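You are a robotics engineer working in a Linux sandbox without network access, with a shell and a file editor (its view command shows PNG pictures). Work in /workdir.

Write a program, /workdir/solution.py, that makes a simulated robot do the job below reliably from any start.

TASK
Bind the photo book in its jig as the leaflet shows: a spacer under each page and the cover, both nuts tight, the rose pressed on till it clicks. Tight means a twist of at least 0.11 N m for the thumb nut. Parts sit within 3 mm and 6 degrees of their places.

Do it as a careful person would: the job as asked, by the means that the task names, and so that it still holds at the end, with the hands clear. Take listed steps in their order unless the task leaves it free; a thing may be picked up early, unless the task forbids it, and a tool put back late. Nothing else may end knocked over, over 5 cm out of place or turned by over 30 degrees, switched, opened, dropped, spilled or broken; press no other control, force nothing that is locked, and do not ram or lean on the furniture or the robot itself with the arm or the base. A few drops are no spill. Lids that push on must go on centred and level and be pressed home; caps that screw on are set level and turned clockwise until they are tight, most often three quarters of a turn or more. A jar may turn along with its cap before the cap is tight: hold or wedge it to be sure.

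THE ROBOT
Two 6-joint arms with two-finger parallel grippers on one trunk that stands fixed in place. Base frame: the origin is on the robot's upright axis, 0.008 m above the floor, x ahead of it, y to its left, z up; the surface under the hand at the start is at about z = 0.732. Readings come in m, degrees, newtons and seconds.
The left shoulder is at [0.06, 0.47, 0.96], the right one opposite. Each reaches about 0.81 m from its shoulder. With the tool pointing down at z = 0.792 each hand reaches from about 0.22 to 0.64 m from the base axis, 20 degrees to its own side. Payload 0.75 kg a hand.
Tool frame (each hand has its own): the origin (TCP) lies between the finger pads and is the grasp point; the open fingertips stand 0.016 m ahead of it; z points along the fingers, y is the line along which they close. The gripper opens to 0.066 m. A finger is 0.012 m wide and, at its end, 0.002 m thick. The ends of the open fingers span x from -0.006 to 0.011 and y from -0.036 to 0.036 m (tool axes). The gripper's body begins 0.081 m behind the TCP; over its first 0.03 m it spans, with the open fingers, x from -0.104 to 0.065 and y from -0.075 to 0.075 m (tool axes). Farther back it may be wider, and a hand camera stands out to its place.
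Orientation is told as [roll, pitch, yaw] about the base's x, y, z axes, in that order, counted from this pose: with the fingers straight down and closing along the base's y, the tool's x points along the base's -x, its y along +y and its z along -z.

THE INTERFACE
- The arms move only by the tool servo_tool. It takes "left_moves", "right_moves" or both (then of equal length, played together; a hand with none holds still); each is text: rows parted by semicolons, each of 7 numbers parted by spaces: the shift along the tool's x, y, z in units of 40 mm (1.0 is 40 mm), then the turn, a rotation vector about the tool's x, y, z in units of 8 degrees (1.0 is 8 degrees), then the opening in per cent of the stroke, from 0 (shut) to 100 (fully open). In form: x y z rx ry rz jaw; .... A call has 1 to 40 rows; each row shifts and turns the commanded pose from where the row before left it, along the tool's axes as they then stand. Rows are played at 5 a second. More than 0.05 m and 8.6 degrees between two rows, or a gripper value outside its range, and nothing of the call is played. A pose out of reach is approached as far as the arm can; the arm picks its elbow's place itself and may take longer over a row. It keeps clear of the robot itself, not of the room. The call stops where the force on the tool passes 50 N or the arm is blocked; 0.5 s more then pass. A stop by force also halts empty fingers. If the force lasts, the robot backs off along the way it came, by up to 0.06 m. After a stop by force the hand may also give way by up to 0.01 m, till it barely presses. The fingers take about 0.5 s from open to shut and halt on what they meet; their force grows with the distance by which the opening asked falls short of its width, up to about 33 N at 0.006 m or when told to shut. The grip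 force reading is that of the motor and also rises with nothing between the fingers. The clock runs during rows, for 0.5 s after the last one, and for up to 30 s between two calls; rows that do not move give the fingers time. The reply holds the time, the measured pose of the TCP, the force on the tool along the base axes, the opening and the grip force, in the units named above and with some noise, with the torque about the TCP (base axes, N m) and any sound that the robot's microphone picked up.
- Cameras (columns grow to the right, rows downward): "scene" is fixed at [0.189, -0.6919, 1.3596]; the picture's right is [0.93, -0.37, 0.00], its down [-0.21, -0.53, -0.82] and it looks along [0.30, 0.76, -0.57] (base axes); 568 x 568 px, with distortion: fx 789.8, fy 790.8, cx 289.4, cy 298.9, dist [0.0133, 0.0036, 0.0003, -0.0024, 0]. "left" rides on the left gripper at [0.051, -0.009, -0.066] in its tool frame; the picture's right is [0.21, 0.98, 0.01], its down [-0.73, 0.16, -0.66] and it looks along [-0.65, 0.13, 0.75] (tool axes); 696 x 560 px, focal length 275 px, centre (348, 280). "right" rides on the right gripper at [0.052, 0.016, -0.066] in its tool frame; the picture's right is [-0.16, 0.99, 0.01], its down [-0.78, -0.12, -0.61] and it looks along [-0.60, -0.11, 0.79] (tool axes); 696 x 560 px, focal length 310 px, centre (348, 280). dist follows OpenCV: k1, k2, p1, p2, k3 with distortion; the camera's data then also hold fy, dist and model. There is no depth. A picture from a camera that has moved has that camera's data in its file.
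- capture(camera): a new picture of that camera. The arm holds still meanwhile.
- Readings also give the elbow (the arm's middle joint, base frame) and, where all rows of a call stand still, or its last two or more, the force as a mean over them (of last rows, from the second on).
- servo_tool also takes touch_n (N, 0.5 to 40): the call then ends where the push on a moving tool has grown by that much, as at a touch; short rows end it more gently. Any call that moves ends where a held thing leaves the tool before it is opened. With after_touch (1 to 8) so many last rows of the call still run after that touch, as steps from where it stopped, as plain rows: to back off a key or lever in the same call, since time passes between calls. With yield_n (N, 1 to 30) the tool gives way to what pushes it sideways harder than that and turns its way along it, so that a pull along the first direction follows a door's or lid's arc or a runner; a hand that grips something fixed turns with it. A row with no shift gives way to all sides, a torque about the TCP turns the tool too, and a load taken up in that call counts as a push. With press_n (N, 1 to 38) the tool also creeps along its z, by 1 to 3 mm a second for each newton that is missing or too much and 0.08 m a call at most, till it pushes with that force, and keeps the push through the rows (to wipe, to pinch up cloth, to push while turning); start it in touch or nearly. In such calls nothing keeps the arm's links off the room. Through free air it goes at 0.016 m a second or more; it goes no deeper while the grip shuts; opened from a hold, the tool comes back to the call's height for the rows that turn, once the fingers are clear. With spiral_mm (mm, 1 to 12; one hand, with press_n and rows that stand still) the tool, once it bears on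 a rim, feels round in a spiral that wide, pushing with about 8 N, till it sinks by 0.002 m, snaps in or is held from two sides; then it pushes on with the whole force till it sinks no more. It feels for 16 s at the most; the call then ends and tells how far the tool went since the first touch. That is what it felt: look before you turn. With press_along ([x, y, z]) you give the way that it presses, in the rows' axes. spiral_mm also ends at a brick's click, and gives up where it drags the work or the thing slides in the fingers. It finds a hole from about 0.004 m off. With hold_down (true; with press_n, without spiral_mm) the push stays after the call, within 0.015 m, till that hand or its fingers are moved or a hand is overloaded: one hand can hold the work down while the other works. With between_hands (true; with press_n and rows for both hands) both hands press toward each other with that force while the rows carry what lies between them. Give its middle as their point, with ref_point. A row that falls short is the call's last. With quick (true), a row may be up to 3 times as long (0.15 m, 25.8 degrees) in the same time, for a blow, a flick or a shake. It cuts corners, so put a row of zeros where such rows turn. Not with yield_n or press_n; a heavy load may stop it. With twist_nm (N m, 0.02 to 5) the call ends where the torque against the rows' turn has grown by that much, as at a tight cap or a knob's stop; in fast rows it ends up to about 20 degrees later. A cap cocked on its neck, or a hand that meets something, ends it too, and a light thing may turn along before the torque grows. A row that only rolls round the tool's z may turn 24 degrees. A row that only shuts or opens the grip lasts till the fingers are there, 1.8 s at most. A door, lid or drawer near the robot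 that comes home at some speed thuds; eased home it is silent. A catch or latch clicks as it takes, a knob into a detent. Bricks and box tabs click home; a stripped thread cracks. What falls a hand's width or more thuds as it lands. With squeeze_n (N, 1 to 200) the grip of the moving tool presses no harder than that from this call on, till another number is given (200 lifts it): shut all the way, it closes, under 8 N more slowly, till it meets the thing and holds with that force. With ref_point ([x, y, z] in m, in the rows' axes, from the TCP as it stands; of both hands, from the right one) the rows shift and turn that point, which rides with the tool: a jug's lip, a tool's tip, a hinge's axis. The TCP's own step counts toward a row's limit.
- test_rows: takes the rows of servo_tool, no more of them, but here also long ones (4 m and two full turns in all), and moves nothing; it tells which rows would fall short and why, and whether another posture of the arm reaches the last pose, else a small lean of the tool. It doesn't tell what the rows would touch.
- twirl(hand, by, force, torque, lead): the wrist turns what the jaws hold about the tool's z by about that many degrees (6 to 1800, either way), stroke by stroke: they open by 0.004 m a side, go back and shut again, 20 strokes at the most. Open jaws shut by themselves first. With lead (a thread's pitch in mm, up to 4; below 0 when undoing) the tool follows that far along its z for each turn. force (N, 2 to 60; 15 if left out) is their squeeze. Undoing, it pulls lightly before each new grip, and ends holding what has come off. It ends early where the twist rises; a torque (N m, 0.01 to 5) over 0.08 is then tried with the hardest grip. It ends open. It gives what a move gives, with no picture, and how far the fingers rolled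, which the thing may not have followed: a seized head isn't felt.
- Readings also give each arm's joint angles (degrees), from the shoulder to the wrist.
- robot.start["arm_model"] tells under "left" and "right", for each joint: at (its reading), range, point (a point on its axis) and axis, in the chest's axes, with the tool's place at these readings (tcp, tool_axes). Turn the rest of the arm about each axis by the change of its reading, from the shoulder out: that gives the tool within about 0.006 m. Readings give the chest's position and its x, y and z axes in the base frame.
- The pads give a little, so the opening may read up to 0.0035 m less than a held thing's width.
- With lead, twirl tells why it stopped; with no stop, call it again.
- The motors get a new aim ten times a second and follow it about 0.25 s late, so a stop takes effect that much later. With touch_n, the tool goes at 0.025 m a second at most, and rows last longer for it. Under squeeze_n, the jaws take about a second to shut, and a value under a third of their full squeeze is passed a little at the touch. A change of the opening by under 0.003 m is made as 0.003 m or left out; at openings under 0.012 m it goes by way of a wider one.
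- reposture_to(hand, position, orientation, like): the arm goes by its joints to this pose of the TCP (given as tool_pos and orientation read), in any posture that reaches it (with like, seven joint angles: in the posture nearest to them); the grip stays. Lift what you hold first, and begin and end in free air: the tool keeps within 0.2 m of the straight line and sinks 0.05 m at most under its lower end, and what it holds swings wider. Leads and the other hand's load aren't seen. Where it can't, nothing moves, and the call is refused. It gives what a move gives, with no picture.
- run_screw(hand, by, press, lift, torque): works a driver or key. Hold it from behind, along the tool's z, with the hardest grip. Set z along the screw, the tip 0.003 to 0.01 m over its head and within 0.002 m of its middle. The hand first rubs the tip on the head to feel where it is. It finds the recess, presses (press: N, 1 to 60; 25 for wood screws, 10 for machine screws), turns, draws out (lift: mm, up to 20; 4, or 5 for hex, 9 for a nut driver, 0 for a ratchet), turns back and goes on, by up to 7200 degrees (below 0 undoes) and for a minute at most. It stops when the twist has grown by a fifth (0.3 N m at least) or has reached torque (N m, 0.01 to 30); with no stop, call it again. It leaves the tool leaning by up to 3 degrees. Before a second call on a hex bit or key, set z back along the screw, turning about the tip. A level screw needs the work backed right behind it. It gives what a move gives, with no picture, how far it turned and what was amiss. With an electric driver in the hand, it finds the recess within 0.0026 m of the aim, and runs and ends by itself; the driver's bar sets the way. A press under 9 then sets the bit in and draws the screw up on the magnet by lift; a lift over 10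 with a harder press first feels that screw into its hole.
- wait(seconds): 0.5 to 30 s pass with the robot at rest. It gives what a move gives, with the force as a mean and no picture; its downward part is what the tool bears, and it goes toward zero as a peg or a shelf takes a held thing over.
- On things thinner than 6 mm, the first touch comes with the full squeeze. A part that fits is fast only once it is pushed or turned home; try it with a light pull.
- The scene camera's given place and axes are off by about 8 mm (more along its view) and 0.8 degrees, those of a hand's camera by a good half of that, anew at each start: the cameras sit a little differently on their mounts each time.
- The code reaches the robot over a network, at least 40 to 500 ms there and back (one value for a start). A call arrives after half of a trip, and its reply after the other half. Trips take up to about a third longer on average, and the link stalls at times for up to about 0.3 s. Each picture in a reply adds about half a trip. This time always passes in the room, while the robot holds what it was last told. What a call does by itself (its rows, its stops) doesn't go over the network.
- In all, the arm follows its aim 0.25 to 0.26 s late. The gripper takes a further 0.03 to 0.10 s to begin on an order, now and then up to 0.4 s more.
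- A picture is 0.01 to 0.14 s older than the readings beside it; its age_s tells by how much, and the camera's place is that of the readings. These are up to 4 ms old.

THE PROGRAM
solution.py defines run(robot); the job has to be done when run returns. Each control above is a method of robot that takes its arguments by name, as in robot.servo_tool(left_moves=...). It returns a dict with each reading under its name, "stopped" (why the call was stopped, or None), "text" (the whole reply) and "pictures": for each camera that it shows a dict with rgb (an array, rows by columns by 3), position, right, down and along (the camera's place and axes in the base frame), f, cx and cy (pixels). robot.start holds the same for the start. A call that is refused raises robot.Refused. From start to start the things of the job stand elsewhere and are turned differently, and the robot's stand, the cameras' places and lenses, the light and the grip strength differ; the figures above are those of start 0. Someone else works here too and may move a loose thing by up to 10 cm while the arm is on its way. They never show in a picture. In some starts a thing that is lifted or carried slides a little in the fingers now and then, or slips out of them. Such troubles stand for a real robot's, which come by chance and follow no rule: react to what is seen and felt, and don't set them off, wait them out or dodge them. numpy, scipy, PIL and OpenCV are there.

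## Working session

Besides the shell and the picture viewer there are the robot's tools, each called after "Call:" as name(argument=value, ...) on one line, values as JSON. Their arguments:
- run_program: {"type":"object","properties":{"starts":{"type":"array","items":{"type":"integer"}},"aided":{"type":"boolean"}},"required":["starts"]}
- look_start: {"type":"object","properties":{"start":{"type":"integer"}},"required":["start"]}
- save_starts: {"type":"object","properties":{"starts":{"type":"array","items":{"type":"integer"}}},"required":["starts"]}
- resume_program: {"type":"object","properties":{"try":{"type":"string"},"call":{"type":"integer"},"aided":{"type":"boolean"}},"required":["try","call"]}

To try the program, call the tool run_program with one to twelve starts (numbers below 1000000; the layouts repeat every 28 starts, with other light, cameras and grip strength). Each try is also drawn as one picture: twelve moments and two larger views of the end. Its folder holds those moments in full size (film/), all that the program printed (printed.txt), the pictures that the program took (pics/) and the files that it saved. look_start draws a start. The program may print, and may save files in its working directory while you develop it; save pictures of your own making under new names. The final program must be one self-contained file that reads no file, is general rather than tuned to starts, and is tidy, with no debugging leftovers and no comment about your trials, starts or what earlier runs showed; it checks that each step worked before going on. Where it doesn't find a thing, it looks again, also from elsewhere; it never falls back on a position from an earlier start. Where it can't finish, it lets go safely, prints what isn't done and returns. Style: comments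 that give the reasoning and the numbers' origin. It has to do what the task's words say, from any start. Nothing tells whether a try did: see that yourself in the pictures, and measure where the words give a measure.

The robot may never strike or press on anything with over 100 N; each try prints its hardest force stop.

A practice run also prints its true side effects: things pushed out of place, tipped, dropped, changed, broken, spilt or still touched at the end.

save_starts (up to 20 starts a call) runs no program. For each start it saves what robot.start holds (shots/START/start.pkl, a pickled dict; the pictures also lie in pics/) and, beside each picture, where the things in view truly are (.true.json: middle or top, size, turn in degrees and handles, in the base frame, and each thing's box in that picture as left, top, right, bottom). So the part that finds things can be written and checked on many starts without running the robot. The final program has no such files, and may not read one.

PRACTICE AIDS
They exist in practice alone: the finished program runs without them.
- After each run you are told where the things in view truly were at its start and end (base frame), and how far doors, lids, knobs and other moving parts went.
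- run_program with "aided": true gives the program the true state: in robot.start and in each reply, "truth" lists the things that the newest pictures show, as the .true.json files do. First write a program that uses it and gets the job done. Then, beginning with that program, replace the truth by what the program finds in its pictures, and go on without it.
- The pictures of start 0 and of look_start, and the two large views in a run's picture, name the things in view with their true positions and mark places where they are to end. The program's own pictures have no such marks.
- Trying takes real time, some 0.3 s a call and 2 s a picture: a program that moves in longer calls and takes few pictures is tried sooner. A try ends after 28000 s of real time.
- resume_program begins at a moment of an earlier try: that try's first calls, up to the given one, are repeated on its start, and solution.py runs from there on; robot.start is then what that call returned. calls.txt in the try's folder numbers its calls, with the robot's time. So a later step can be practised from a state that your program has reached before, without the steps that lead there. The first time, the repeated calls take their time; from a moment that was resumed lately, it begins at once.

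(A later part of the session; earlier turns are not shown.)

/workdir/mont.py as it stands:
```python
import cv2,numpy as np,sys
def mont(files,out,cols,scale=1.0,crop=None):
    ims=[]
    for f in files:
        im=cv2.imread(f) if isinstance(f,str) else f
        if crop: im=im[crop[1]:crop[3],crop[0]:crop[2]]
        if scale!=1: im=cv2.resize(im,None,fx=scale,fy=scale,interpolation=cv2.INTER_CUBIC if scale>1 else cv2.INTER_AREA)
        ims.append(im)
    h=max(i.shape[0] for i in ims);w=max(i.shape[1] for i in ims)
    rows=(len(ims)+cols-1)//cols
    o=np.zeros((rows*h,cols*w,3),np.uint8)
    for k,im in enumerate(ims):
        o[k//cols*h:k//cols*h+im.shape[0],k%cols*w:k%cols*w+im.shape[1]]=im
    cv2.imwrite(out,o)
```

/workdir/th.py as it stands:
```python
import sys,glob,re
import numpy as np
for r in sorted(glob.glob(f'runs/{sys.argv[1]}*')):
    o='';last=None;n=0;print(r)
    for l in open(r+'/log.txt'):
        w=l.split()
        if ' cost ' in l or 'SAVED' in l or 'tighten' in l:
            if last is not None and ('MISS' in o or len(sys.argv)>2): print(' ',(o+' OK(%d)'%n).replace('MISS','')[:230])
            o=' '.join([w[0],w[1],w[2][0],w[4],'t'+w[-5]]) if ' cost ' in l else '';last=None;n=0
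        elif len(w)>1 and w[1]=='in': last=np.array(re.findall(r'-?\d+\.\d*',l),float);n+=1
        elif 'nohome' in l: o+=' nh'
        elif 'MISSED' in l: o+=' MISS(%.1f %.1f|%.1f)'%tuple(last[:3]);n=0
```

```bash
cd /workdir && cat src/h_plan.py src/j_leaf.py src/k_job.py
```

```text
# ---------------------------------------------------------------------------- planning

TILTS = np.arange(-10, 41, 5)           # beyond these the camera sees too little, or the housing is too low
NEVER = 1000                            # the cost of what cannot be done


def grip_pose(along, turn, tilt, depth):
    """The tool in a part's frame, with its fingertips' lower corner at that depth below the top."""
    R = tool_axes(turn, tilt)
    corners = TIPS @ R.T
    share = 0.5 - 0.42 * np.clip(tilt / (20 * DEG), -1, 1)      # a leaning pad touches near one corner
    touch = corners[0] + share * (corners[1] - corners[0])
    return pose([along - touch[0], -touch[1], -depth - corners[:, 2].min()], R)


def grips(kind, scale):
    """The ways to hold a part, as tool poses in its frame, and what each costs.

    The first index runs over the turns under which the part looks the same. Best is a deep
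    grip, near the middle, square to the part, and on a flat part tilted so that the camera is
    straight above it. Shallow and skewed grips gain a centimetre or two of reach.
    """
    mm = MM * scale
    if kind in ROUND:
        ways = [(grip_pose(0, 0, tilt * DEG, (THICKNESS[kind] - short) * mm), (tilt / 15) ** 2 + short - 2)
                for short in (2, 7) for tilt in TILTS[2:]]
    else:
        ways = [(grip_pose(back * np.cos(turn) * mm, turn + skew * DEG, tilt * DEG, (3.2 if kind == "spacer" else 2.8) * MM),
                 ((tilt - 20) / 13) ** 2 + ((back - 6) / 32) ** 4 + abs(skew))
                for turn in ([0] if kind == "spacer" else [0, np.pi]) for back in range(-50, 51, 10) for tilt in TILTS
                for skew in ((-12, 0, 12) if back >= 40 and tilt >= 20 and kind != "spacer" else [0])]
    twins = np.linspace(0, 2 * np.pi, 48 if kind in ROUND else 2 if kind == "spacer" else 1, endpoint=False)
    return np.array([pose(R=rz(a)) @ [G for G, _ in ways] for a in twins]), np.array([cost for _, cost in ways])


def finger_points(opening):
    """Points on both fingers, which widen from the tip up (slopes traced from pictures)."""
    return np.array([[x, side * (opening / MM / 2 + out * (2.6 + 0.44 * h)), 16.2 - h]
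                     for h in (0, 2, 4, 7, 11, 16, 23, 31, 40, 50, 60) for x in np.linspace(-1.7 - 0.38 * h, 8.1 + 0.2 * h, 4)
                     for out in (0, 1) for side in SIDES]) * MM


def reach_cost(arm, tools):
    """For an array of tool poses: each, and the pose at carrying height above it, has to be in reach."""
    like = arm.chain.backward(pose([0.45, 0.1 * arm.sign, TABLE_GUESS], DOWN))
    q, above = (arm.chain.reading(raised(tools, h), like) for h in (0, 0.06))
    spare = np.minimum(room(q), room(above)) / DEG
    cramped = np.maximum(25 - arm.from_walls(tools) / MM, 0) / 4
    stretched = np.maximum(STEADY_ELBOW - q[..., 2], 0) / (7 * DEG)
    return np.where(spare < 0, NEVER, np.maximum(7 - spare, 0) ** 2 / 8 + cramped ** 2 + stretched ** 2)


class Bench:
    """What lies where, as far as it is known."""

    COUNTS = {"page": 4, "cover": 1, "spacer": 5, "nut": 2, "rose": 1}

    def __init__(self, views, marks):
        middle = marks[(abs(marks[:, 2] - TABLE_GUESS - 0.013) < 0.03) & (abs(marks[:, 1]) < 0.3)]
        boards = find(views, "page", 0.97, np.median(middle[:, 2]), 5, 0.03)
        # The back board looks like a page, but for the posts that stand on it.
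        posts = [Fit(nearest(views, b.T), Shape([], POSTS), b.T, b.scale, [1e-4] * 7, (1,)).quality for b in boards]
        if max(posts, default=0) < 0.65:
            raise Trouble("the back board with its posts was not found")
        self.book = levelled(boards[np.argmax(posts)].T)
        self.scale = np.median([b.scale for b in boards])
        self.mm = MM * self.scale
        self.table = self.book[2, 3] - 3 * self.mm
        self.bound, self.loose = [Part("back", self.book)], []
        for kind in self.COUNTS:
            self.update(views, kind)
        self.rests = [p.T for p in self.loose if WIDTH[p.kind] > 50 and lean(p.T) < 3 * DEG]
        self.map_mat(views)

    def at(self, x, y, z):
        """A pose in the book, from nominal mm."""
        return self.book @ pose(np.array([x, y, z]) * self.mm)

    def outline(self, part):
        return put(part.T, SHAPES[part.kind].rows[:, :3] * self.mm)

    @property
    def board(self):
        """The book's topmost board."""
        return [p for p in self.bound if p.kind in ("back", "page", "cover")][-1]

    @property
    def bare_posts(self):
        return SIDES[sum(p.kind == "nut" for p in self.bound):]

    def place(self, kind):
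        """Where the next part of a kind comes to rest when it is set on."""
        top = THICKNESS[kind] + ROUND.get(kind, 0)
        if kind == "rose":
            return levelled(self.board.T) @ pose(np.array([0, PEG_Y, top]) * self.mm)
        if kind == "nut":
            return self.at(HOLE_X * self.bare_posts[0], HOLE_Y, self.height + top)
        return self.at(0, HOLE_Y * (kind == "spacer"), self.height + top)

    def in_place(self, part):
        """The task allows 3 mm and 6 degrees."""
        off = gap(self.place(part.kind), part.T)
        if part.kind in ROUND:          # on the tip will do, since it is pressed down afterwards
            return not part.lost and norm(off[:2]) < 3 * MM and abs(off[2]) < 4.5 * MM
        turned = wrap(heading(part.T) - heading(self.book))
        turned = np.sin(turned) if part.kind == "spacer" else turned
        return not part.lost and norm(off[:3]) < 2.5 * MM and np.hypot(lean(part.T), turned) < 5 * DEG

    def proud(self, part):
        """How far a nut or the rose stands above its seat on the cover."""
        return part.T[2, 3] - self.at(0, 0, self.height + THICKNESS[part.kind])[2, 3]

    def shift_book(self, T):
        for part in self.bound:
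            part.T = T @ inv(self.book) @ part.T
        self.book = T

    def update(self, views, kind, height=12 * MM):
        """Notes the loose parts of a kind that the pictures show."""
        for fit in find(views, kind, self.scale, self.table + height, self.COUNTS[kind] + (kind == "page")):
            def same(part):
                return WIDTH.get(part.kind, 58) == WIDTH[kind] and norm(part.T[:3, 3] - fit.T[:3, 3]) < 6 * MM
            if not any(same(p) for p in self.bound):
                unique = self.COUNTS.get(fit.name, 1) == 1
                self.loose = [p for p in self.loose if not same(p) and not (unique and p.name == fit.name)]
                self.loose.append(Part(fit.name, self.stood(kind, fit.T)))

    def stood(self, kind, T):
        """A small round part shows its lean and height poorly; one that is nearly upright on the mat is so."""
        top = self.table + THICKNESS[kind] * self.mm
        if kind not in ROUND:
            return T
        return pose([T[0, 3], T[1, 3], top if abs(T[2, 3] - top) < 4 * MM else T[2, 3]])

    def map_mat(self, views):
        """How far each spot of the mat is from anything. The mat is the plain area round the jig."""
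        self.grid = level_grid(*BENCH, 2 * MM, self.table)
        edges, seen = zip(*(level_edges(view, self.grid) for view in views))
        seen = np.sum(seen, 0)
        plain = (np.sum(np.abs(edges) > 0.45, 0) < 0.45 * seen) & (seen > 2)
        areas, _ = ndimage.label(ndimage.binary_opening(plain, iterations=3))
        round_jig = areas[(norm(self.grid - self.book[:3, 3]) < 0.14) & (areas > 0)]
        self.spare = ndimage.distance_transform_edt(np.isin(areas, round_jig)) * 2 * MM

    def spots(self, part):
        """Poses in which a part can be put down: on bare mat, or a board on a rest that is free."""
        half = np.array([WIDTH[part.kind] if part.kind in ROUND else 110, WIDTH[part.kind]]) * self.mm / 2
        outline = np.array([[x * half[0], y * half[1], 0] for x in np.linspace(-1, 1, 13) for y in np.linspace(-1, 1, 7)])
        places = self.grid[::5, ::5][self.spare[::5, ::5] > max(half[1], 22 * MM)] + UP * THICKNESS[part.kind] * self.mm
        free = self.spare > 4 * MM
        others = [p for p in self.loose if p is not part]
        for other in others:
            free &= SHAPES[other.kind].distance(put(inv(other.T), self.grid) / self.mm) > 10
        found = []
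        for turn in [0] if part.kind in ROUND else np.arange(0, 180 if part.kind == "spacer" else 360, 15) * DEG:
            cells = ((places[:, None] + outline @ rz(turn).T - self.grid[0, 0]) / (2 * MM))[..., :2]
            fits = ndimage.map_coordinates(free, np.moveaxis(cells, -1, 0), order=0).all(1)
            found += [pose(p, rz(turn)) for p in places[fits]]
        found = [found[i] for i in np.random.default_rng(0).permutation(len(found))[:500]]
        for T in self.rests if WIDTH[part.kind] > 50 else []:
            if all(SHAPES[p.kind].distance(put(inv(p.T) @ T, outline) / self.mm).min() > 5 for p in others):
                found += [levelled(T), levelled(T) @ pose(R=rz(np.pi))]
        return np.reshape(found, (-1, 4, 4))

    def clearance(self, part, tools, at_book=False):
        """For an array of tool poses: the room (mm) between other things and a hand shut on the part."""
        things = [(SHAPES[p.kind], p.T) for p in self.loose + ([] if at_book else self.bound) if p is not part]
        things.append((JIG, self.book))
        fingers = finger_points(WIDTH[part.kind] * self.mm) @ tools[..., :3, :3].swapaxes(-1, -2) + tools[..., None, :3, 3]
        least = np.full(fingers.shape[:-1], 20.0)
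        for shape, T in things:
            outline = put(T, shape.rows[:, :3] * self.mm)
            near = np.all((fingers > outline.min(0) - [0.02, 0.02, 1]) & (fingers < outline.max(0) + 0.02), -1)
            least[near] = np.minimum(least[near], shape.distance(put(inv(T), fingers[near]) / self.mm) * self.scale)
        # The body has to pass over the book, the rests (17 mm high with their boards) and,
        # farther out, the things of other jobs (up to 35 mm).
        tops = np.vstack([put(p.T, SHAPES[p.kind].rows[::3, :3] * self.mm) for p in self.bound[:1] + self.bound[-3:]])
        tops = (tops - tools[..., None, :3, 3]) @ tools[..., :3, :3]
        faces = np.unique(ConvexHull(BODY).equations.round(5), axis=0)
        over_book = (tops @ faces[:, :3].T + faces[:, 3]).max(-1).min(-1) / MM - 2
        body = BODY @ tools[..., :3, :3].swapaxes(-1, -2) + tools[..., None, :3, 3]
        over_rest = (body[..., 2] - self.table) / MM - np.where(norm(body[..., :2] - self.book[:2, 3]) > 0.28, 35, 17)
        return np.min([least.min(-1), over_book, over_rest.min(-1)], 0)

    @property
    def height(self):
        """Of the stack on the back board, in nominal mm."""
        return sum(THICKNESS[p.kind] for p in self.bound[1:] if p.kind not in ROUND)


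class Move:
    """The cheapest next move toward a goal: an arm, a grip, and where the part is to go.

    Often no single grip is in reach both at the part and at the book, as for a page that lies
    the wrong way round at the far side. Then the part is put down on the way, once or twice,
    and stop is True. Costs are tables over arms and grips.
    """

    STOP = 12           # what putting a part down is worth, against awkward grips

    def __init__(self, bench, arms, part, goal, dice):
        G, own = grips(part.kind, bench.scale)

        def costs(T):
            table = np.array([reach_cost(arm, T @ G) for arm in arms])
            usable = table.min(0) < NEVER
            spare = bench.clearance(part, T @ G[usable], T is goal)
            table[:, usable] += np.where(spare < 2.5, NEVER, np.maximum(7 - spare, 0) ** 2 / 3)
            return table

        taking, leaving = costs(part.T), costs(goal)
        first = taking.min(1) + own + dice.random((len(arms), len(own))) * 2 * part.mishaps     # vary what failed
        last = leaving.min(1) + own
        total, self.to, self.stop = first + last, goal, False
        spots = bench.spots(part) if first.min() + self.STOP + 2 * last.min() < min(total.min(), NEVER) else []
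        if len(spots):
            there = np.stack([reach_cost(arm, spots[:, None, None] @ G[::1 + len(G) // 12]).min(1) for arm in arms], 1) + own
            onward = self.STOP + (there + last).min((1, 2))
            last = np.minimum(last, (there + onward[:, None, None]).min(0))
            for k in np.argsort((first + there).min((1, 2)) + (there + last).min((1, 2)))[np.arange(12) ** 2 % len(spots)]:
                exact = costs(spots[k])
                via = first + exact.min(1) + own + self.STOP + (exact.min(1) + own + last).min()
                if via.min() < total.min():
                    total, self.to, self.stop, leaving = via, spots[k], True, exact
        a, g = np.unravel_index(total.argmin(), total.shape)
        self.part, self.arm, self.cost = part, arms[a], total[a, g]
        self.grip = G[taking[a, :, g].argmin(), g]
        # Of the turns under which the part looks the same, the one that suits the arm there.
        self.twin = G[leaving[a, :, g].argmin(), g] @ inv(self.grip)


class Stroke:
    """How a nut on its post is turned: an arm, a grip, and the headings that a stroke runs between.

    An upright hand only rolls. For a far post it has to lean, and swings round the post as far
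    as the arm reaches. It leans camera down, so that the wrist is in the middle of its range.
    """

    def __init__(self, bench, arms, nut):
        headings, ways = np.arange(0, 720, 5) * DEG, []
        for tilt in np.arange(0, 41, 5):
            grip = grip_pose(-TIPS[:, 0].mean() * (tilt == 0), 0, -tilt * DEG, 9 * bench.mm)
            tools = np.array([pose(nut.T[:3, 3], rz(h)) for h in headings]) @ grip
            clear = bench.clearance(nut, tools) > 1.5
            for arm in arms:
                q = np.array([arm.chain.reading(T) for T in tools])
                steady = (room(q) > 2 * DEG) & (q[:, 2] > STEADY_ELBOW - 9 * DEG)
                for run in ndimage.find_objects(ndimage.label(clear & steady & (arm.from_walls(tools) > 15 * MM))[0]):
                    last, first = headings[run][[0, -1]]
                    ways.append((300 * DEG / (first - last + DEG) + (tilt / 15) ** 2, arm, grip, first, last))
        cost, self.arm, self.grip, self.first, self.last = min(ways, key=lambda w: w[0], default=[NEVER] * 5)
        if cost > 20:
            raise Trouble("no arm reaches far enough to turn the nut")


# ----------------------------------------------------------------------------- leaflet

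# The leaflet is an A3 sheet that leans behind the jig, with five panels to a row. Every second
# step adds a page, drawn in full colour above the paler stack: panels 3, 5, 7 and 9.
PANEL = np.array([81, 84]) * MM
PAGE_PANELS = np.array([(2, 1), (4, 1), (1, 0), (3, 0)])        # column and row, counted upward
LEAFLET_LEAN = 26 * DEG


def look_at_leaflet(arm, bench):
    R = tool_axes(-arm.sign * 15 * DEG, -45 * DEG)
    eye = bench.book[:3, 3] + [-0.12, 0.07 + 0.14 * arm.sign, 0.36]
    arm.travel(pose(eye - R @ arm.chain.given_mount[:3, 3], R))
    return arm.look()


def read_leaflet(views, bench):
    """The pages' order, and the leaflet's plane.

    The pictures are laid on planes at several distances. On the right one they agree, and
    show four patches of the pages' colours at the panels' spacing.
    """
    step, readings = 3 * MM, []
    sheet = level_grid([-0.45, 0.05], [0.35, 0.36], step, 0)
    for distance in np.arange(0.12, 0.34, 0.01):
        T = bench.book @ pose([0, distance, 0], rx(90 * DEG - LEAFLET_LEAN))
        ink, count = 0, 0.1
        for view in views:
            pixels = view.pixels(put(T, sheet))
            rgb, seen = sample(view.rgb, pixels), view.sees(pixels)
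            if seen.mean() > 0.1:
                hue, saturation, value = cv2.split(cv2.cvtColor(np.float32(rgb / np.percentile(rgb[seen], 85, 0)), cv2.COLOR_RGB2HSV))
                vivid = seen * np.clip(4 * saturation - 1, 0, 1) * (value > 0.2)
                ink, count = ink + np.array([vivid * (abs(wrap((hue - h) * DEG)) < 22 * DEG) for h in HUES.values()]), count + seen
        # A drawn page is some 65 by 25 mm, with white paper round it.
        patches = ndimage.uniform_filter(ink / count, (1, 21, 9)) - ndimage.uniform_filter(ink / count, (1, 41, 27))
        panels = [np.sqrt(np.maximum(ndimage.shift(patches, (0, *(-at * PANEL / step)), order=0), 0)) for at in PAGE_PANELS]
        for order in permutations(range(len(HUES))):
            readings.append((sum(panel[k] for panel, k in zip(panels, order)).max(), order, T))
    merit, order, T = max(readings, key=lambda r: r[0])
    log('leaflet',order,'%.2f'%merit,'%.2f'%max(m for m, o, _ in readings if o != order),(inv(bench.book)@T)[1,3].round(2)) #DBG
    if merit < 1.1 * max(m for m, other, _ in readings if other != order):
        raise Trouble("the leaflet's order of the pages is not clear")
    return [list(HUES)[k] for k in order], np.r_[T[:3, 2], -T[:3, 2] @ T[:3, 3]]


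# --------------------------------------------------------------------------------- job

class Job:
    """Takes the steps in order, and after any trouble looks how things stand and tries again."""

    def __init__(self, robot):
        self.arms = [Arm(robot, side) for side in ("right", "left")]
        self.bench, self.hands = None, {}
        self.dice = np.random.default_rng(0)

    def persist(self, step, *about, tries=7):
        for _ in range(tries):
            try:
                return step(*about)
            except Trouble as trouble:
                print(f"Looking again, since {trouble}.")
                log('  TROUBLE',step.__name__,trouble) #DBG
                self.recover()
        raise Trouble(f"{tries} tries at it failed")

    def recover(self):
        """Gets both hands empty and aloft; what one still holds goes back where it came from."""
        for hand in self.hands.values():
            for remedy in (hand.rise, hand.put_back, hand.release):
                try:
                    remedy()
                except Trouble as trouble:
                    print(f"Also, {trouble}.")
                    log('  ALSO',trouble) #DBG

    def use(self, arm):
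        for other in self.arms:
            if other is not arm:
                park(other)
        return self.hands[arm]

    def get_bearings(self):
        """Calibrates the arms, finds the parts, and returns the pages' order."""
        views = survey(self.arms, self.dice)
        self.bench = Bench(views, calibrate([arm.chain for arm in self.arms], views))
        self.hands = {arm: Hand(arm, self.bench) for arm in self.arms}
        for arm in self.arms[::-1]:
            self.use(arm)
            views.append(look_at_leaflet(arm, self.bench))
        keep(self,views) #DBG
        order, plane = read_leaflet(views, self.bench)
        for arm in self.arms:
            arm.leaflet = plane
        return order

    def look_round(self, spot):
        """Close pictures of a spot from several sides, by the nearer arm."""
        arm = min(self.arms, key=lambda a: norm(a.chain.shoulder - spot))
        self.use(arm)
        arm.jaw = STROKE
        views = []
        for dx, dy, yaw in ((-0.05, 0, -20), (0, 0.05, -90), (0.03, -0.02, -130), (-0.02, -0.05, -70)):
            x, y = spot[:2] + [dx, dy * arm.sign] + self.dice.normal(size=2) * 0.01
            views.append(look_at(arm, x, y, yaw, 25, 0.17, self.bench.book[0, 3] + 0.07))
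        for v in views: snap(v,'round') #DBG
        return views

    def search(self, name):
        """The loose parts of that name. A lost one is sought where it was, then over the whole bench."""
        bench, kind = self.bench, kind_of(name)
        for part in [p for p in bench.loose if p.name == name and p.lost]:
            bench.loose.remove(part)
            bench.update(self.look_round(part.T[:3, 3]), kind)
        if not any(p.name == name for p in bench.loose):
            bench.update(survey(self.arms, self.dice), kind)
        return [p for p in bench.loose if p.name == name]

    def mount(self, name):
        """Brings a part to its place on the book, putting it down on the way if need be."""
        bench = self.bench
        for _ in range(5):
            parts = self.search(name)
            for part in filter(bench.in_place, parts):
                bench.loose.remove(part)
                bench.bound.append(part)
                return part
            moves = [Move(bench, self.arms, p, bench.place(p.kind), self.dice) for p in parts]
            move = min(moves, key=lambda m: m.cost, default=None)
            if move is None or move.cost >= NEVER:
                raise Trouble(f"no {name} part is found where a hand can take it")
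            self.carry_out(move)
        raise Trouble(f"the {name} part does not sit in its place")

    def carry_out(self, move):
        log(move.part.name,move.arm.side,'cost %.1f'%move.cost,'STOP'*move.stop,move.part.T[:3,3]/MM,'tilt %.0f'%(180-lean(move.grip)/DEG),'u %.0f'%(move.grip[0,3]/MM),'t',move.arm.reply['t']) #DBG
        hand = self.use(move.arm)
        if not move.stop:
            hand.see_book(hand.look_over_posts(move.to @ move.twin @ move.grip))
        move.part.mishaps += 1
        hand.pick(move.part, move.grip)
        hand.hold, hand.origin = hand.hold @ inv(move.twin), hand.origin @ inv(move.twin)
        if move.stop:
            hand.put_down(move.to)
            move.part.mishaps = 0
        else:
            hand.thread()

    def tighten(self, nut):
        stroke = Stroke(self.bench, self.arms, nut)
        log('tighten',stroke.arm.side,'tilt %.0f'%(180-lean(stroke.grip)/DEG),'span %.0f'%((stroke.first-stroke.last)/DEG),'t',stroke.arm.reply['t']) #DBG
        twist = self.use(stroke.arm).turn_nut(nut, stroke)
        log('  twist %.3f proud %.2f'%(twist,self.bench.proud(nut)/MM)) #DBG
        if twist < TWIST or self.bench.proud(nut) > 1.5 * MM:
            raise Trouble("the nut is not tight on the cover")

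    def press(self, rose):
        arm = min(self.arms, key=lambda a: norm(a.T[:3, 3] - rose.T[:3, 3]))
        self.use(arm).press_rose(rose)
        log('  rose proud %.2f'%(self.bench.proud(rose)/MM)) #DBG
        if "snap" not in arm.heard:
            raise Trouble("the rose has not clicked")


def run(robot):
    job, todo = Job(robot), ["the whole book"]
    try:
        order = job.persist(job.get_bearings, tries=3)
        todo = [name for board in order + ["cover"] for name in ("spacer", board)] + ["nut", "nut", "rose"]
        while todo:
            save(job,todo) #DBG
            part = job.persist(job.mount, todo[0])
            if part.kind in ROUND:
                job.persist(job.tighten if part.kind == "nut" else job.press, part, tries=4)
            todo.pop(0)
        print("The book is bound: both nuts are tight and the rose has clicked.")
    except Trouble as trouble:
        print(f"Not done: {', '.join(todo)} ({trouble}).")
    for arm in job.arms:
        job.persist(park, arm)
```

```bash
cd /workdir && cat src/i_hand.py; cat dev.py res.py sm.py
```

```text
# ---------------------------------------------------------------------------- handling

CARRY = 13                              # mm above the posts, or above what has been set on them
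TIGHT, TWIST = 0.11, 0.15               # N m: what the task asks, and that with a margin for the reading's noise


class Hand:
    """What one arm does with the parts: each step is watched by its own camera."""

    def __init__(self, arm, bench):
        self.arm, self.bench = arm, bench
        self.part = self.hold = None    # what it holds, and that part's pose in the tool's frame

    def size(self, table, part=None):
        return table[(part or self.part).kind] * self.bench.mm

    def aloft(self, T):
        """T at the height where the fingertips and what they hold clear everything."""
        low = put(T, TIPS)
        if self.part:
            low = np.r_[low, put(T @ self.hold, SHAPES[self.part.kind].rows[:, :3] * self.bench.mm)]
        top = max([self.bench.at(0, 0, POST_TOP)[2, 3]] + [p.T[2, 3] for p in self.bench.bound])
        return raised(T, top + CARRY * MM - low[:, 2].min())

    def rise(self):
        here = self.arm.T
        if self.aloft(here)[2, 3] > here[2, 3] + 4 * MM:
            self.arm.glide(self.aloft(here))

    def holding(self):
        """The opening reads up to 3.5 mm less than a held part's width; a skewed grip is wider."""
        return self.part is not None and self.arm.jaw == 0 and abs(self.arm.opening - self.size(WIDTH)) < 6 * MM

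    def see_hold(self):
        """Measures how the part sits in the fingers, since it may slide at any time."""
        view = self.arm.look()
        if not self.holding():
            raise Trouble("the part is not in the fingers")
        kind = self.part.kind
        fit = refit([view], kind, view.tool @ self.hold, self.bench.scale, [2, 1.5, 1.5, 1.5, 3, 1.5])
        log('    hold',gap(view.tool@self.hold,fit.T)/U,'q%.2f'%fit.quality,'op%.1f'%(self.arm.opening/MM));snap(view,'hold',[(SHAPES[kind],fit.T)],self.bench.scale) #DBG
        if not convinces(fit, kind, 0.1):
            raise Trouble("the part cannot be made out in the fingers")
        self.hold, self.part.T = inv(view.tool) @ fit.T, fit.T
        view.hide(self.bench.outline(self.part))
        return view

    def see_part(self, part):
        """Measures a part from close by, and its loose neighbours as well."""
        view, bench = self.arm.look(), self.bench
        for other in [part] + [p for p in bench.loose if p is not part and norm(p.T[:3, 3] - part.T[:3, 3]) < 0.05]:
            fit = refit([view], other.kind, other.T, bench.scale, [2, 2, 1, 1, 1, 1.5])
            if other is part: log('    see',other.name,gap(other.T,fit.T)/U,'z%.2f'%((fit.T[2,3]-bench.book[2,3])/bench.mm),'q%.2f'%fit.quality);snap(view,'see',[(SHAPES[part.kind],fit.T)],bench.scale) #DBG
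            if convinces(fit, other.kind, 0.1 * (other is part)):
                other.T, other.lost = bench.stood(other.kind, fit.T), False
            elif other is part:
                part.lost = True
                raise Trouble("the part is no longer where it was")
        view.hide(bench.outline(part))
        return view

    def pick(self, part, grip):
        arm, bench = self.arm, self.bench
        width = self.size(WIDTH, part)
        arm.jaw = min(width + 30 * MM, STROKE)
        arm.travel(self.aloft(part.T @ grip))
        self.see_part(part)
        spare = bench.clearance(part, part.T @ grip) * MM
        if spare < 1.5 * MM:
            raise Trouble("there is no room for the fingers")
        play = np.clip(spare / 2, 1.6 * MM, 4 * MM)      # between each pad and the part
        arm.jaw = width + 2 * play
        arm.glide(raised(part.T @ grip, self.size(THICKNESS, part) + 12 * MM))
        self.see_part(part)
        arm.home_in(raised(part.T @ grip, put(grip, TIPS)[:, 2].min() * -1 + 3 * MM), play / 3, TIPS)
        if not arm.home_in(part.T @ grip, 2.5 * MM, TIPS, 5, 0.7 * MM):
            if arm.T[2, 3] - (part.T @ grip)[2, 3] > (3 if part.kind in ROUND else 1.5) * MM:
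                raise Trouble("the fingers did not get down beside the part")
        self.part, self.hold, self.origin = part, inv(arm.T) @ part.T, part.T
        arm.set_jaw(0)
        self.hold[1, 3] = inv(grip)[1, 3]               # the fingers centre it
        log('    shut',state(arm)) #DBG
        if not self.holding():
            raise Trouble("the fingers did not close on the part")
        self.rise()
        self.see_hold()

    def lower(self, T):
        """Lowers the held part to T in short steps, and gives up where something holds it up.

        Before that it is eased to and fro: the first spacer's end can catch on the jig's corner.
        """
        arm, tool = self.arm, T @ inv(self.hold)
        easing = [0, 0, 1.5 * MM, -1.5 * MM, 0]
        while easing and (left := arm.T[2, 3] - tool[2, 3]) > 0.9 * MM:
            arm.nudge(nudged(tool, np.r_[T[:2, 0] * easing[0], max(left - 8 * MM, 0), 0, 0, 0]), learn=False)
            if left<9*MM or len(easing)<5: log('      lower',gap(tool,arm.T)/U) #DBG
            if arm.T[2, 3] - tool[2, 3] > left - 1.5 * MM:
                easing.pop(0)

    def let_go(self):
        """Opens only a little at first: a page's frame is 7 mm from the spacer."""
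        arm = self.arm
        arm.set_jaw(arm.opening + 5.5 * MM)
        self.part.T, self.part = arm.T @ self.hold, None
        self.rise()
        arm.set_jaw(STROKE)

    def put_down(self, T):
        arm, part = self.arm, self.part
        arm.travel(self.aloft(T @ inv(self.hold)))
        self.see_hold()
        arm.glide(raised(T @ inv(self.hold), 10 * MM))
        self.lower(T)
        self.let_go()
        self.see_part(part)

    def put_back(self):
        if self.holding():
            self.put_down(self.origin)

    def release(self):
        """Opens the fingers after a part has left them; it has to be sought anew."""
        if self.part:
            self.part.lost = True
            self.let_go()

    def see_book(self, view):
        """The book lies loose in its jig, so it is measured anew before each part goes on."""
        bench, board, free = self.bench, self.bench.board, view.free.copy()
        for other in bench.bound[bench.bound.index(board) + 1:]:
            view.hide(bench.outline(other))
        level = [0.4 * MM, 0.1 * DEG, 0.1 * DEG]
        rough = Fit([view], SHAPES[board.kind], board.T, bench.scale, [2 * MM, 2 * MM, *level, DEG, 1e-4], (2.5, 1.5, 1, 0.7))
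        log('    book',gap(board.T,rough.T)/U,'q%.2f'%rough.quality) #DBG
        if rough.quality < 0.6:
            snap(view,'book',[(SHAPES[board.kind],rough.T)],bench.scale) #DBG
            return False
        bench.shift_book(levelled(rough.T @ inv(board.T) @ bench.book))
        if bench.bare_posts:
            # A board has 0.4 mm of play on the posts, so they are fitted by themselves as well.
            view.free = free
            bare = Shape([], [(x, y, r, max(low, bench.height), top, 0) for x, y, r, low, top, _ in POSTS if np.sign(x) in bench.bare_posts])
            starts = [bench.book] + [pose([*rough.T[:2, 3], bench.book[2, 3]] + 0.4 * MM * rz(k * 90 * DEG)[0], rz(heading(rough.T)))
                                     for k in range(4)]
            spread = [0.4 * MM, 0.4 * MM, 0.1 * MM, *level[1:], 0.4 * DEG, 1e-4]
            fine = max((Fit([view], bare, T, bench.scale, spread, (1, 0.7)) for T in starts), key=lambda fit: fit.quality)
            log('    posts',(gap(bench.book,fine.T)/U)[[0,1,5]],'q%.2f'%fine.quality,'%.2f'%fine.seen);self.part or snap(view,'book',[(SHAPES[board.kind],rough.T),(bare,fine.T)],bench.scale) #DBG
            if fine.quality > 0.6:
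                bench.shift_book(levelled(fine.T))
                board.T = levelled(rough.T)
        return True

    def thread(self):
        """Sets the held part's holes over the posts, or the rose over its peg, and slides it down."""
        arm, bench, part, kind = self.arm, self.bench, self.part, self.part.kind
        holes = [(0, 0)] if kind in ROUND else [(HOLE_X * s, HOLE_Y * (kind != "spacer")) for s in SIDES]
        holes = np.array([(*hole, -THICKNESS[kind]) for hole in holes]) * bench.mm
        way = ((PEG_HEIGHT if kind == "rose" else POST_TOP - bench.height) - ROUND.get(kind, 0)) * bench.mm
        # A board has to be past the tapered tips. A round part slides on by itself, and a nut must
        # not be drawn back: once it has caught the thread, the whole book comes with it.
        enough = (1.4 if kind in ROUND else 3.8) * MM

        def tool(height):
            return raised(bench.place(kind), way + height) @ inv(self.hold)

        def is_on():
            self.see_book(self.see_hold())
            return np.all(put(arm.T @ self.hold, holes)[:, 2] < put(tool(-enough) @ self.hold, holes)[:, 2])

        arm.travel(self.aloft(tool(0)))
        for attempt in range(9):
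            if attempt % 2:
                # The miss may have shifted the book. From in front, the part does not hide it.
                grip = inv(self.hold)
                aside = [-np.sign(grip[0, 0]) * 30 * MM - grip[0, 3], -WIDTH[kind] * MM - 12 * MM, 0]
                arm.travel(self.toward(self.aloft(tool(0)), bench.book[:3, :3] @ aside))
                self.see_book(self.see_hold())
                arm.travel(self.aloft(tool(0)))
            arm.glide(tool(7 * MM))
            self.see_book(self.see_hold())
            arm.home_in(pose(round_about(attempt // 2)) @ tool(2 * MM), 0.5 * MM, put(self.hold, holes), height=1.2 * MM)
            # Short steps keep the push light, or it would tip the book. They slant inward,
            # since a hand that is held up gives way outward by a third of the step.
            inward, stalls = -rz(arm.q[0])[:, 0], 0
            while (height := arm.T[2, 3] - tool(0)[2, 3]) > -enough - 0.8 * MM and stalls < (4 if height > -0.6 * MM else 8):
                step = min(2.5 * MM, max(1.2 * MM, 2 * MM - height))
                aim = inward * step / 3 + round_about(attempt // 2 + max(stalls - 1, 0) * (height < -0.6 * MM))
                arm.nudge(pose(aim) @ tool(min(height, 0) - step), learn=height > 1.5 * MM and not stalls)
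                log('      in',gap(tool(0),arm.T)/U) #DBG
                stalls += arm.T[2, 3] - tool(0)[2, 3] > height - 0.6 * MM
            if is_on():
                if kind not in ROUND:
                    self.lower(bench.place(kind))
                self.let_go()
                self.see_book(self.see_part(part))
                return
            log('    MISSED') #DBG
            arm.glide(tool(12 * MM))
        raise Trouble("the part did not go on")

    def turn_nut(self, nut, stroke):
        """Screws a nut down, stroke by stroke, and returns the twist (N m) that it took at the end."""
        arm, bench = self.arm, self.bench
        width, middle = self.size(WIDTH, nut), [inv(stroke.grip)[:3, 3]]

        def tool(turn):
            return pose(nut.T[:3, 3], rz(turn)) @ stroke.grip

        arm.jaw, turn, twists = width + 12 * MM, stroke.first, [0, 0]
        arm.travel(self.aloft(tool(turn)))
        self.see_part(nut)
        arm.glide(tool(turn))
        # The thread takes five turns; beyond eight something is amiss.
        for _ in range(int(8 * 360 * DEG / (stroke.first - stroke.last)) + 2):
            if not self.see_book(self.see_part(nut)):
                raise Trouble("the book does not lie as it did")
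            arm.home_in(tool(turn), 0.8 * MM, middle, 5)
            arm.set_jaw(0)
            if abs(arm.opening - width) > 4 * MM:
                raise Trouble("the fingers did not close on the nut")
            level = arm.T[2, 3] - tool(turn)[2, 3]
            L=[];n0=len(twists) #DBG
            while turn > stroke.last + 3 * DEG and np.mean(twists[-2:]) < TWIST:
                # Small errors are left alone, so that joints which need not turn stay still.
                off = (gap(tool(turn), arm.T) - np.r_[UP * level, 0, 0, 0]) * [1, 1, 1, 1, 1, 0]
                snug = max(twists[-3:]) > 0.07
                if snug and norm(off[:2]) > 2 * MM and turn < stroke.first:
                    break               # the pads are rolling off the nut
                # The hand bears down all the while: lifted by 6 mm, the book would leave its jig.
                force = 2.5 + np.clip(off[2] / MM, -1, 2)
                off *= [1 if norm(off[:2]) < 1 * MM else 0.3] * 2 + [0, 1, 1, 0]
                left = turn - stroke.last
                step = left / np.ceil(left / ((9 if snug else 25) * DEG))
                arm.follow([arm.posture(nudged(tool(turn - s * step), off)) for s in (0.2, 0.5, 0.8, 1)], False, force)
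                turn -= step
                twists.append(arm.twist())
                L.append(gap(raised(tool(turn),level),arm.T)[:5]/U[:5]) #DBG
            log('    stroke',np.round(np.array(twists[n0:])*100).astype(int),'lv%.1f'%(level/MM),'lo',np.min(L,0).round(1),'hi',np.max(L,0).round(1),'op%.1f'%(arm.opening/MM),'proud %.1f'%(bench.proud(nut)/MM)) #DBG
            arm.set_jaw(width + 12 * MM)
            if np.mean(twists[-2:]) >= TWIST:
                break
            arm.follow([arm.posture(raised(tool(turn + s * (stroke.first - turn)), MM)) for s in eased((stroke.first - turn) / (9 * DEG))])
            turn = stroke.first
        self.rise()
        self.see_book(self.see_part(nut))
        return np.convolve(twists, [0.5, 0.5]).max()

    def press_rose(self, rose):
        """Presses on the rose with the shut fingertips, harder and harder until it snaps home."""
        arm = self.arm
        tilt = np.arcsin(arm.T[2, 0])
        touch = grip_pose(0, heading(arm.T @ pose(R=ry(-tilt) @ DOWN)), tilt, 0)
        arm.travel(self.aloft(rose.T @ touch))
        self.see_part(rose)
        arm.set_jaw(0)
        arm.glide(raised(rose.T @ touch, 5 * MM))
        arm.home_in(raised(rose.T @ touch, 1.5 * MM), 0.8 * MM, TIPS)
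        q = arm.posture(raised(rose.T @ touch, -MM))
        for force in range(1, 26, 3):           # with the joints' friction, that is short of the 50 N stop
            if "snap" not in arm.heard:
                arm.bear_down(q, force)
                log('      press',force,gap(rose.T@touch,arm.T)/U,state(arm)) #DBG
        self.rise()
        arm.set_jaw(STROKE)
        self.see_part(rose)

    def toward(self, T, shift):
        """T shifted that far, or as far that way as the arm reaches."""
        poses = [pose(share * shift) @ T for share in (1, 0.75, 0.5, 0.25, 0)]
        return max(poses, key=lambda P: min(room(self.arm.chain.reading(P)), DEG))

    def look_over_posts(self, tool):
        """A picture from straight above the posts, with the hand turned as it is to work there."""
        across = self.bench.book[:3, 1]
        self.arm.jaw = STROKE
        self.arm.travel(self.toward(raised(self.aloft(tool), 15 * MM), across * (across @ (self.bench.at(0, HOLE_Y, 0) - tool)[:3, 3])))
        return self.arm.look()


def round_about(count):
    """No shift at first, then shifts of 0.7 mm, the tips' taper being 1 mm, in ever new directions."""
    return rz(count * 137 * DEG)[0] * 0.7 * MM * (count > 0)


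import glob,pickle,time,sys,os,json
for _f in sorted(glob.glob('/workdir/src/*.py')): exec(compile(open(_f).read(),_f,'exec'))
from mont import mont
np.set_printoptions(suppress=True,linewidth=200,precision=2)
def show(e): return f'dq {e[:6]/DEG} m {e[6:9]/MM} {e[9:12]/DEG} sag {e[12:15]/DEG} sh {e[15:]/MM}'
def load5():
    st=pickle.load(open('shots/0/start.pkl','rb'));ch={s:Chain(st,s) for s in('right','left')}
    A=pickle.load(open('runs/005_start0/log.pkl','rb'))
    return ch,[View(ch[l[1]],l[3]['pictures'][l[1]],l[2][l[1]+'_opening']) for l in A if l[0]=='cap'],[l[1] for l in A if l[0]=='other']
def flat(v,T,lo,hi,res=.125*MM,z=0,grid=10,gamma=1):
    g=level_grid(np.array(lo)*MM,np.array(hi)*MM,res,z*MM).transpose(1,0,2)
    o=np.ascontiguousarray((255*(sample(v.rgb,v.pixels(put(T,g)),cv2.INTER_CUBIC)[...,::-1]/255)**gamma).astype(np.uint8))
    if grid:
        for x in range(-200,200,grid):
            for y in range(-200,200,grid):
                p=(int(round((x-lo[0])*MM/res)),int(round((y-lo[1])*MM/res)));cv2.drawMarker(o,p,(255,0,0) if x*y else (0,0,255),0,7)
    return o
def plot(series,out,w=1100,h=170):
    ims=[]
    for name,Y,rng in series:
        im=np.full((h,w,3),255,np.uint8);Y=np.array(Y).reshape(len(Y),-1)
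        cv2.line(im,(0,h//2),(w,h//2),(200,200,200));cv2.line(im,(0,0),(w,0),(0,0,0))
        for k in range(Y.shape[1]):
            p=np.c_[np.linspace(5,w-5,len(Y)),h/2-Y[:,k]/rng*h/2].astype(np.int32);col=[(0,0,255),(0,160,0),(255,0,0),(0,0,0),(200,0,200),(0,180,180)][k]
            cv2.polylines(im,[p],False,col,1,cv2.LINE_AA)
            for x in p: cv2.circle(im,tuple(int(i) for i in x),2,col,-1)
        cv2.putText(im,f'{name} +-{rng}',(5,15),0,.5,(0,0,0));ims.append(im)
    cv2.imwrite(out,np.vstack(ims))
def loadviews(path):
    cs,vs=pickle.load(open(path,'rb'));ch=[]
    for d in cs:
        c=Chain.__new__(Chain);c.__dict__.update(d);c.errors=np.r_[c.errors,np.zeros(18)][:18];ch.append(c)
    V=[]
    for d in vs:
        v=View.__new__(View);v.__dict__.update(d);v.chain=ch[d['chain']];V.append(v)
    return ch,V
def crops(V,p,half=.08,size=300,n=10,draw=None):
    o=[]
    p=np.array(p,float)
    for v in sorted([v for v in V if v.sees(v.pixels(p[None]))[0]],key=lambda v:norm(v.T[:3,3]-p))[:n]:
        c=v.pixels(p);r=half*v.f/put(inv(v.T),p)[2];s=size/2/r
        M=np.array([[s,0,size/2-s*c[0]],[0,s,size/2-s*c[1]]]);im=cv2.warpAffine(v.rgb[...,::-1],M,(size,size),flags=cv2.INTER_CUBIC)
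        for P in (draw or []):
            for x in v.pixels(P)@M[:,:2].T+M[:,2]: cv2.circle(im,tuple((x*8).round().astype(int).tolist()),6,(0,255,0),-1,cv2.LINE_AA,3)
        o.append(im)
    return o
def cal(i):
    ch,V=loadviews(f'cal/{i}.pkl')
    for v in V: v.place(gap(v.chain.camera(v.q),v.T))
    return ch,V,np.load(f'cal/X{i}.npy')
U=np.array([MM]*3+[DEG]*3)
def log(*a): print(*a)
def fakearms(ch,B=None):
    A=[]
    for c,s in zip(ch,('right','left')):
        a=Arm.__new__(Arm);a.chain=c;a.side=s;a.sign=1 if s=='left' else -1;a.leaflet=np.array([-1,0,0,1.]);A.append(a)
    return A
def bench(i):
    B=Bench.__new__(Bench);B.__dict__.update(pickle.load(open(f'cal/bench{i}.pkl','rb')))
    B.loose=[Part(*p) for p in B.loose];B.bound=[Part(*p) for p in B.bound];return B
def loadsnap(f):
    d,name,Ts,scale=pickle.load(open(f,'rb'));v=View.__new__(View);v.__dict__.update(d);c=Chain.__new__(Chain);c.__dict__.update(d['chain']);v.chain=c;v.place();return v,name,Ts,scale
def tile(o,c,out='v/a.png'):
    o=list(o)+[np.zeros_like(o[0])]*(-len(o)%c);cv2.imwrite(out,np.vstack([np.hstack(o[i:i+c]) for i in range(0,len(o),c)]))
def mk(c,d): o=c.__new__(c);o.__dict__.update(d);return o
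def rd(r): return glob.glob(f'/workdir/runs/{r}')[0]
def runviews(r):
    ch,V=loadviews(rd(r)+'/views.pkl')
    for v in V: v.place(gap(v.chain.camera(v.q),v.T))
    return V
def runstate(r,n):
    b,A,todo,c=pickle.load(open(rd(r)+'/at%02d.pkl'%n,'rb'));B=mk(Bench,b);B.loose=[mk(Part,p) for p in B.loose];B.bound=[mk(Part,p) for p in B.bound]
    return B,[mk(Arm,dict(d,chain=mk(Chain,c),slack=mk(Slack,s))) for d,c,s in A]
def snap(*a): pass
def run(robot):
    import glob
    for f in sorted(glob.glob('/workdir/runs/%s*/at*.pkl'%RES)):
        if abs(max(d[0]['reply']['t'] for d in pickle.load(open(f,'rb'))[1])-robot.start['t'])<6:
            job,todo=restore(robot,f)
            if all(norm(np.array(a.reply[a.side+'_tool_pos'])-robot.start[a.side+'_tool_pos'])<.01 for a in job.arms): break
    else: raise SystemExit('no state')
    log('resumed',f);keep(job,[]);save(job,[0]*13)
    try:
        while len(todo)>UNTIL:
            save(job,todo)
            part = job.persist(job.mount, todo[0])
            if part.kind in ROUND:
                job.persist(job.tighten if part.kind == "nut" else job.press, part, tries=4)
            todo.pop(0)
        print("done")
    except Trouble as trouble:
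        print(f"Not done: {', '.join(todo)} ({trouble}).")
    dump()
import sys,glob
from mont import mont
f=sorted(glob.glob(glob.glob(f'runs/{sys.argv[1]}*')[0]+'/s*.jpg'));sel=eval('f['+sys.argv[2]+']') if ':' in sys.argv[2] else [f[int(i)] for i in sys.argv[2].split(',')]
c=int(sys.argv[3]) if len(sys.argv)>3 else 4
mont(sel,'v/a.png',c,min(1,1.75/c));print(len(f))
```

```bash
cd /workdir && ls runs/031_start35 | head -30; cat runs/031_start35/log.txt runs/031_start35/printed.txt | head -40; tail -5 runs/031_start35/calls.txt | cut -c1-200; for s in 5 17; do echo == $s; grep 'SAVED\|tighten\|TROUB\|ALSO\|twist\|cost\|MISS\|HEARD' runs/031_start$s/log.txt | cut -c1-130; done
```

```text
calls.txt
film
film.png
log.txt
pics
printed.txt
solution.py
38 91.0 s capture
39 94.8 s servo_tool
40 95.1 s capture
41 98.3 s servo_tool
42 98.6 s capture
== 5
  0 SAVED at00 call 47 t 121.2
  0 spacer left cost 0.0  [315.42 130.29 755.73] tilt 20 u 14 t 115.6
  9 SAVED at01 call 80 t 175.6
  9 pink right cost 0.0  [ 457.62 -163.05  755.07] tilt 20 u 14 t 128.0
 19 SAVED at02 call 120 t 244.9
 19 spacer left cost 0.0  [330.41  63.86 755.78] tilt 20 u 14 t 182.6
 27 SAVED at03 call 153 t 298.6
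 27 blue left cost 0.0  [312.83 247.44 754.4 ] tilt 20 u -14 t 298.6
 37 SAVED at04 call 184 t 346.9
 37 spacer left cost 0.3  [332.33  -0.01 755.54] tilt 15 u -4 t 346.9
 43     MISSED
 49 SAVED at05 call 246 t 424.2
 49 yellow right cost 0.0  [ 373.   -166.55  754.8 ] tilt 20 u 14 t 251.9
 59 SAVED at06 call 283 t 489.9
 59 spacer left cost 0.4  [339.51 -30.53 754.99] tilt 15 u 5 t 431.3
 67 SAVED at07 call 319 t 560.1
 67 green left cost 0.0  [474.89 210.18 755.15] tilt 20 u -14 t 560.1
 77 SAVED at08 call 348 t 606.9
 77 spacer right cost 1.4  [354.06 -54.14 754.99] tilt 25 u -6 t 496.9
 83     MISSED
 88 spacer right cost 1.7  [479.99  23.5  781.46] tilt 25 u 25 t 726.9
 90   TROUBLE mount there is no room for the fingers
 90 SAVED at09 call 428 t 731.2
 90 cover left cost 0.0  [392.53 253.17 754.88] tilt 20 u -14 t 613.8
100 SAVED at10 call 465 t 786.8
100 nut right cost 1.8  [ 266.1  -252.24  753.58] tilt 10 u 4 t 737.9
106     MISSED
111 tighten right tilt 15 span 85 t 882.0
168   twist 0.155 proud -1.07
168 SAVED at11 call 846 t 1355.6
168 nut right cost 6.1  [571.93 -69.99 753.58] tilt 25 u -6 t 1355.6
178 tighten left tilt 0 span 335 t 793.7
183   TROUBLE tighten a pose is out of the left arm's reach
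183   ALSO a pose is out of the left arm's reach
183 tighten left tilt 0 span 335 t 1587.0
186   TROUBLE tighten the book does not lie as it did
186 tighten left tilt 0 span 335 t 1604.7
189   TROUBLE tighten the book does not lie as it did
189 tighten left tilt 0 span 335 t 1612.0
192   TROUBLE tighten the book does not lie as it did
== 17
  0 SAVED at00 call 47 t 127.6
  0 spacer left cost 0.0  [288.94 197.29 748.03] tilt 20 u -14 t 121.9
  8 SAVED at01 call 77 t 180.3
  8 pink left cost 0.0  [528.9  255.43 748.11] tilt 20 u -14 t 180.3
 18 SAVED at02 call 111 t 234.2
 18 spacer left cost 0.0  [299.55  87.71 747.85] tilt 20 u 14 t 234.2
 26 SAVED at03 call 139 t 272.9
 26 blue left cost 0.0  [433.06 278.72 747.45] tilt 20 u -14 t 272.9
 36 SAVED at04 call 168 t 311.3
 36 spacer left cost 0.0  [293.72 161.86 747.44] tilt 20 u 14 t 311.3
 44 SAVED at05 call 197 t 352.1
 44 yellow left cost 0.4  [428.64 -95.96 747.71] tilt 25 u -25 t 352.1
 54 SAVED at06 call 230 t 393.9
 54 spacer left cost 0.2  [301.74  20.03 747.69] tilt 20 u 23 t 393.9
 62 SAVED at07 call 271 t 447.6
 62 green left cost 0.0  [341.81 289.78 747.33] tilt 20 u -14 t 447.6
 72 SAVED at08 call 304 t 499.6
 72 spacer left cost 0.0  [299.87  43.55 747.23] tilt 20 u 14 t 499.6
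 80 SAVED at09 call 330 t 535.6
 80 cover right cost 0.4  [ 344.19 -127.32  747.22] tilt 25 u 25 t 134.5
 90 SAVED at10 call 365 t 592.0
 90 nut left cost 0.8  [262.3  -49.29 746.03] tilt 5 u 4 t 542.4
 98 tighten left tilt 0 span 335 t 637.3
109   TROUBLE tighten the book does not lie as it did
109 tighten left tilt 0 span 335 t 825.5
112   TROUBLE tighten the book does not lie as it did
112 tighten left tilt 0 span 335 t 832.9
115   TROUBLE tighten the book does not lie as it did
115 tighten left tilt 0 span 335 t 840.4
118   TROUBLE tighten the book does not lie as it did
```

```bash
cd /workdir && python th.py 031; free -m; df -h . | tail -1
```

```text
runs/031_start0
  93 nut r 0.9 t10 (-0.4 1.1|0.4) OK(2)
runs/031_start11
  49 yellow r 0.4 t15 (-0.3 0.1|1.0) (0.1 -0.0|0.1) (-0.6 -0.6|-0.0) nh OK(6)
  139 nut r 0.2 t5 (0.3 -0.2|0.8) OK(3)
runs/031_start12
  13 pink r 6.6 t35 nh (-0.3 -0.6|-0.1) OK(10)
  64 spacer l 0.6 t25 (-0.5 -0.1|-4.5) (-0.3 0.5|0.2) OK(4)
  78 green l 0.0 t20 nh (-0.0 0.0|-0.1) OK(6)
runs/031_start15
  122 nut r 0.2 t5 nh (-0.1 -0.6|0.5) (-0.7 -0.4|-0.3) OK(4)
runs/031_start16
  18 spacer l 2.1 t30 (-1.1 -0.4|0.4) OK(7)
  32 blue l 0.1 t20 nh (-0.6 0.5|-0.1) (0.5 -0.2|-1.4) nh (-1.1 0.2|0.1) OK(3)
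  56 spacer l 4.3 t35 (-0.6 0.4|-0.5) (-0.6 0.2|-0.4) nh (-1.5 0.5|-1.4) (-1.1 -0.8|-0.3) nh (-0.2 1.0|0.5) (-0.3 0.8|0.7) OK(4)
  106 green l 0.3 t20 (-0.2 0.2|0.6) OK(9)
runs/031_start17
runs/031_start35
runs/031_start42
  54 spacer l 0.0 t20 (0.0 0.1|0.8) OK(3)
  83 cover l 0.0 t20 (-0.8 0.4|-1.0) nh OK(5)
runs/031_start5
  37 spacer l 0.3 t15 (-0.6 0.1|-1.1) OK(4)
  77 spacer r 1.4 t25 nh (-0.7 -0.4|-2.4) OK(7)
  100 nut r 1.8 t10 (0.2 -0.1|0.5) nh OK(10)
runs/031_start8
  26 blue r 3.7 t30 (-0.1 -0.6|0.9) (-0.2 0.0|0.3) OK(10)
  50 spacer r 12.9 t35 nh nh (0.2 1.4|-0.2) OK(7)
  84 green l 1.6 t30 (-0.3 0.9|0.3) (0.1 -0.3|1.6) (-1.1 -0.7|-0.3) (-0.6 -0.8|-0.5) (-0.5 1.0|-0.0) (-0.2 -0.2|-3.7) (0.2 -0.1|0.9) (-0.1 0.1|-2.0) (-1.1 0.2|-0.2) OK(0)
  130 green l 2.6 t30 (-0.1 0.3|0.1) (-0.8 0.6|0.2) OK(7)
  157 cover l 1.3 t30 (1.3 0.8|-0.3) OK(5)
  253 nut l 4.0 t20 (0.1 0.4|4.2) OK(8)
               total        used        free      shared  buff/cache   available
Mem:            3984         376        3092          13         749        3607
Swap:              0           0           0
/dev/vda        252G   12G   70G  15% /
```

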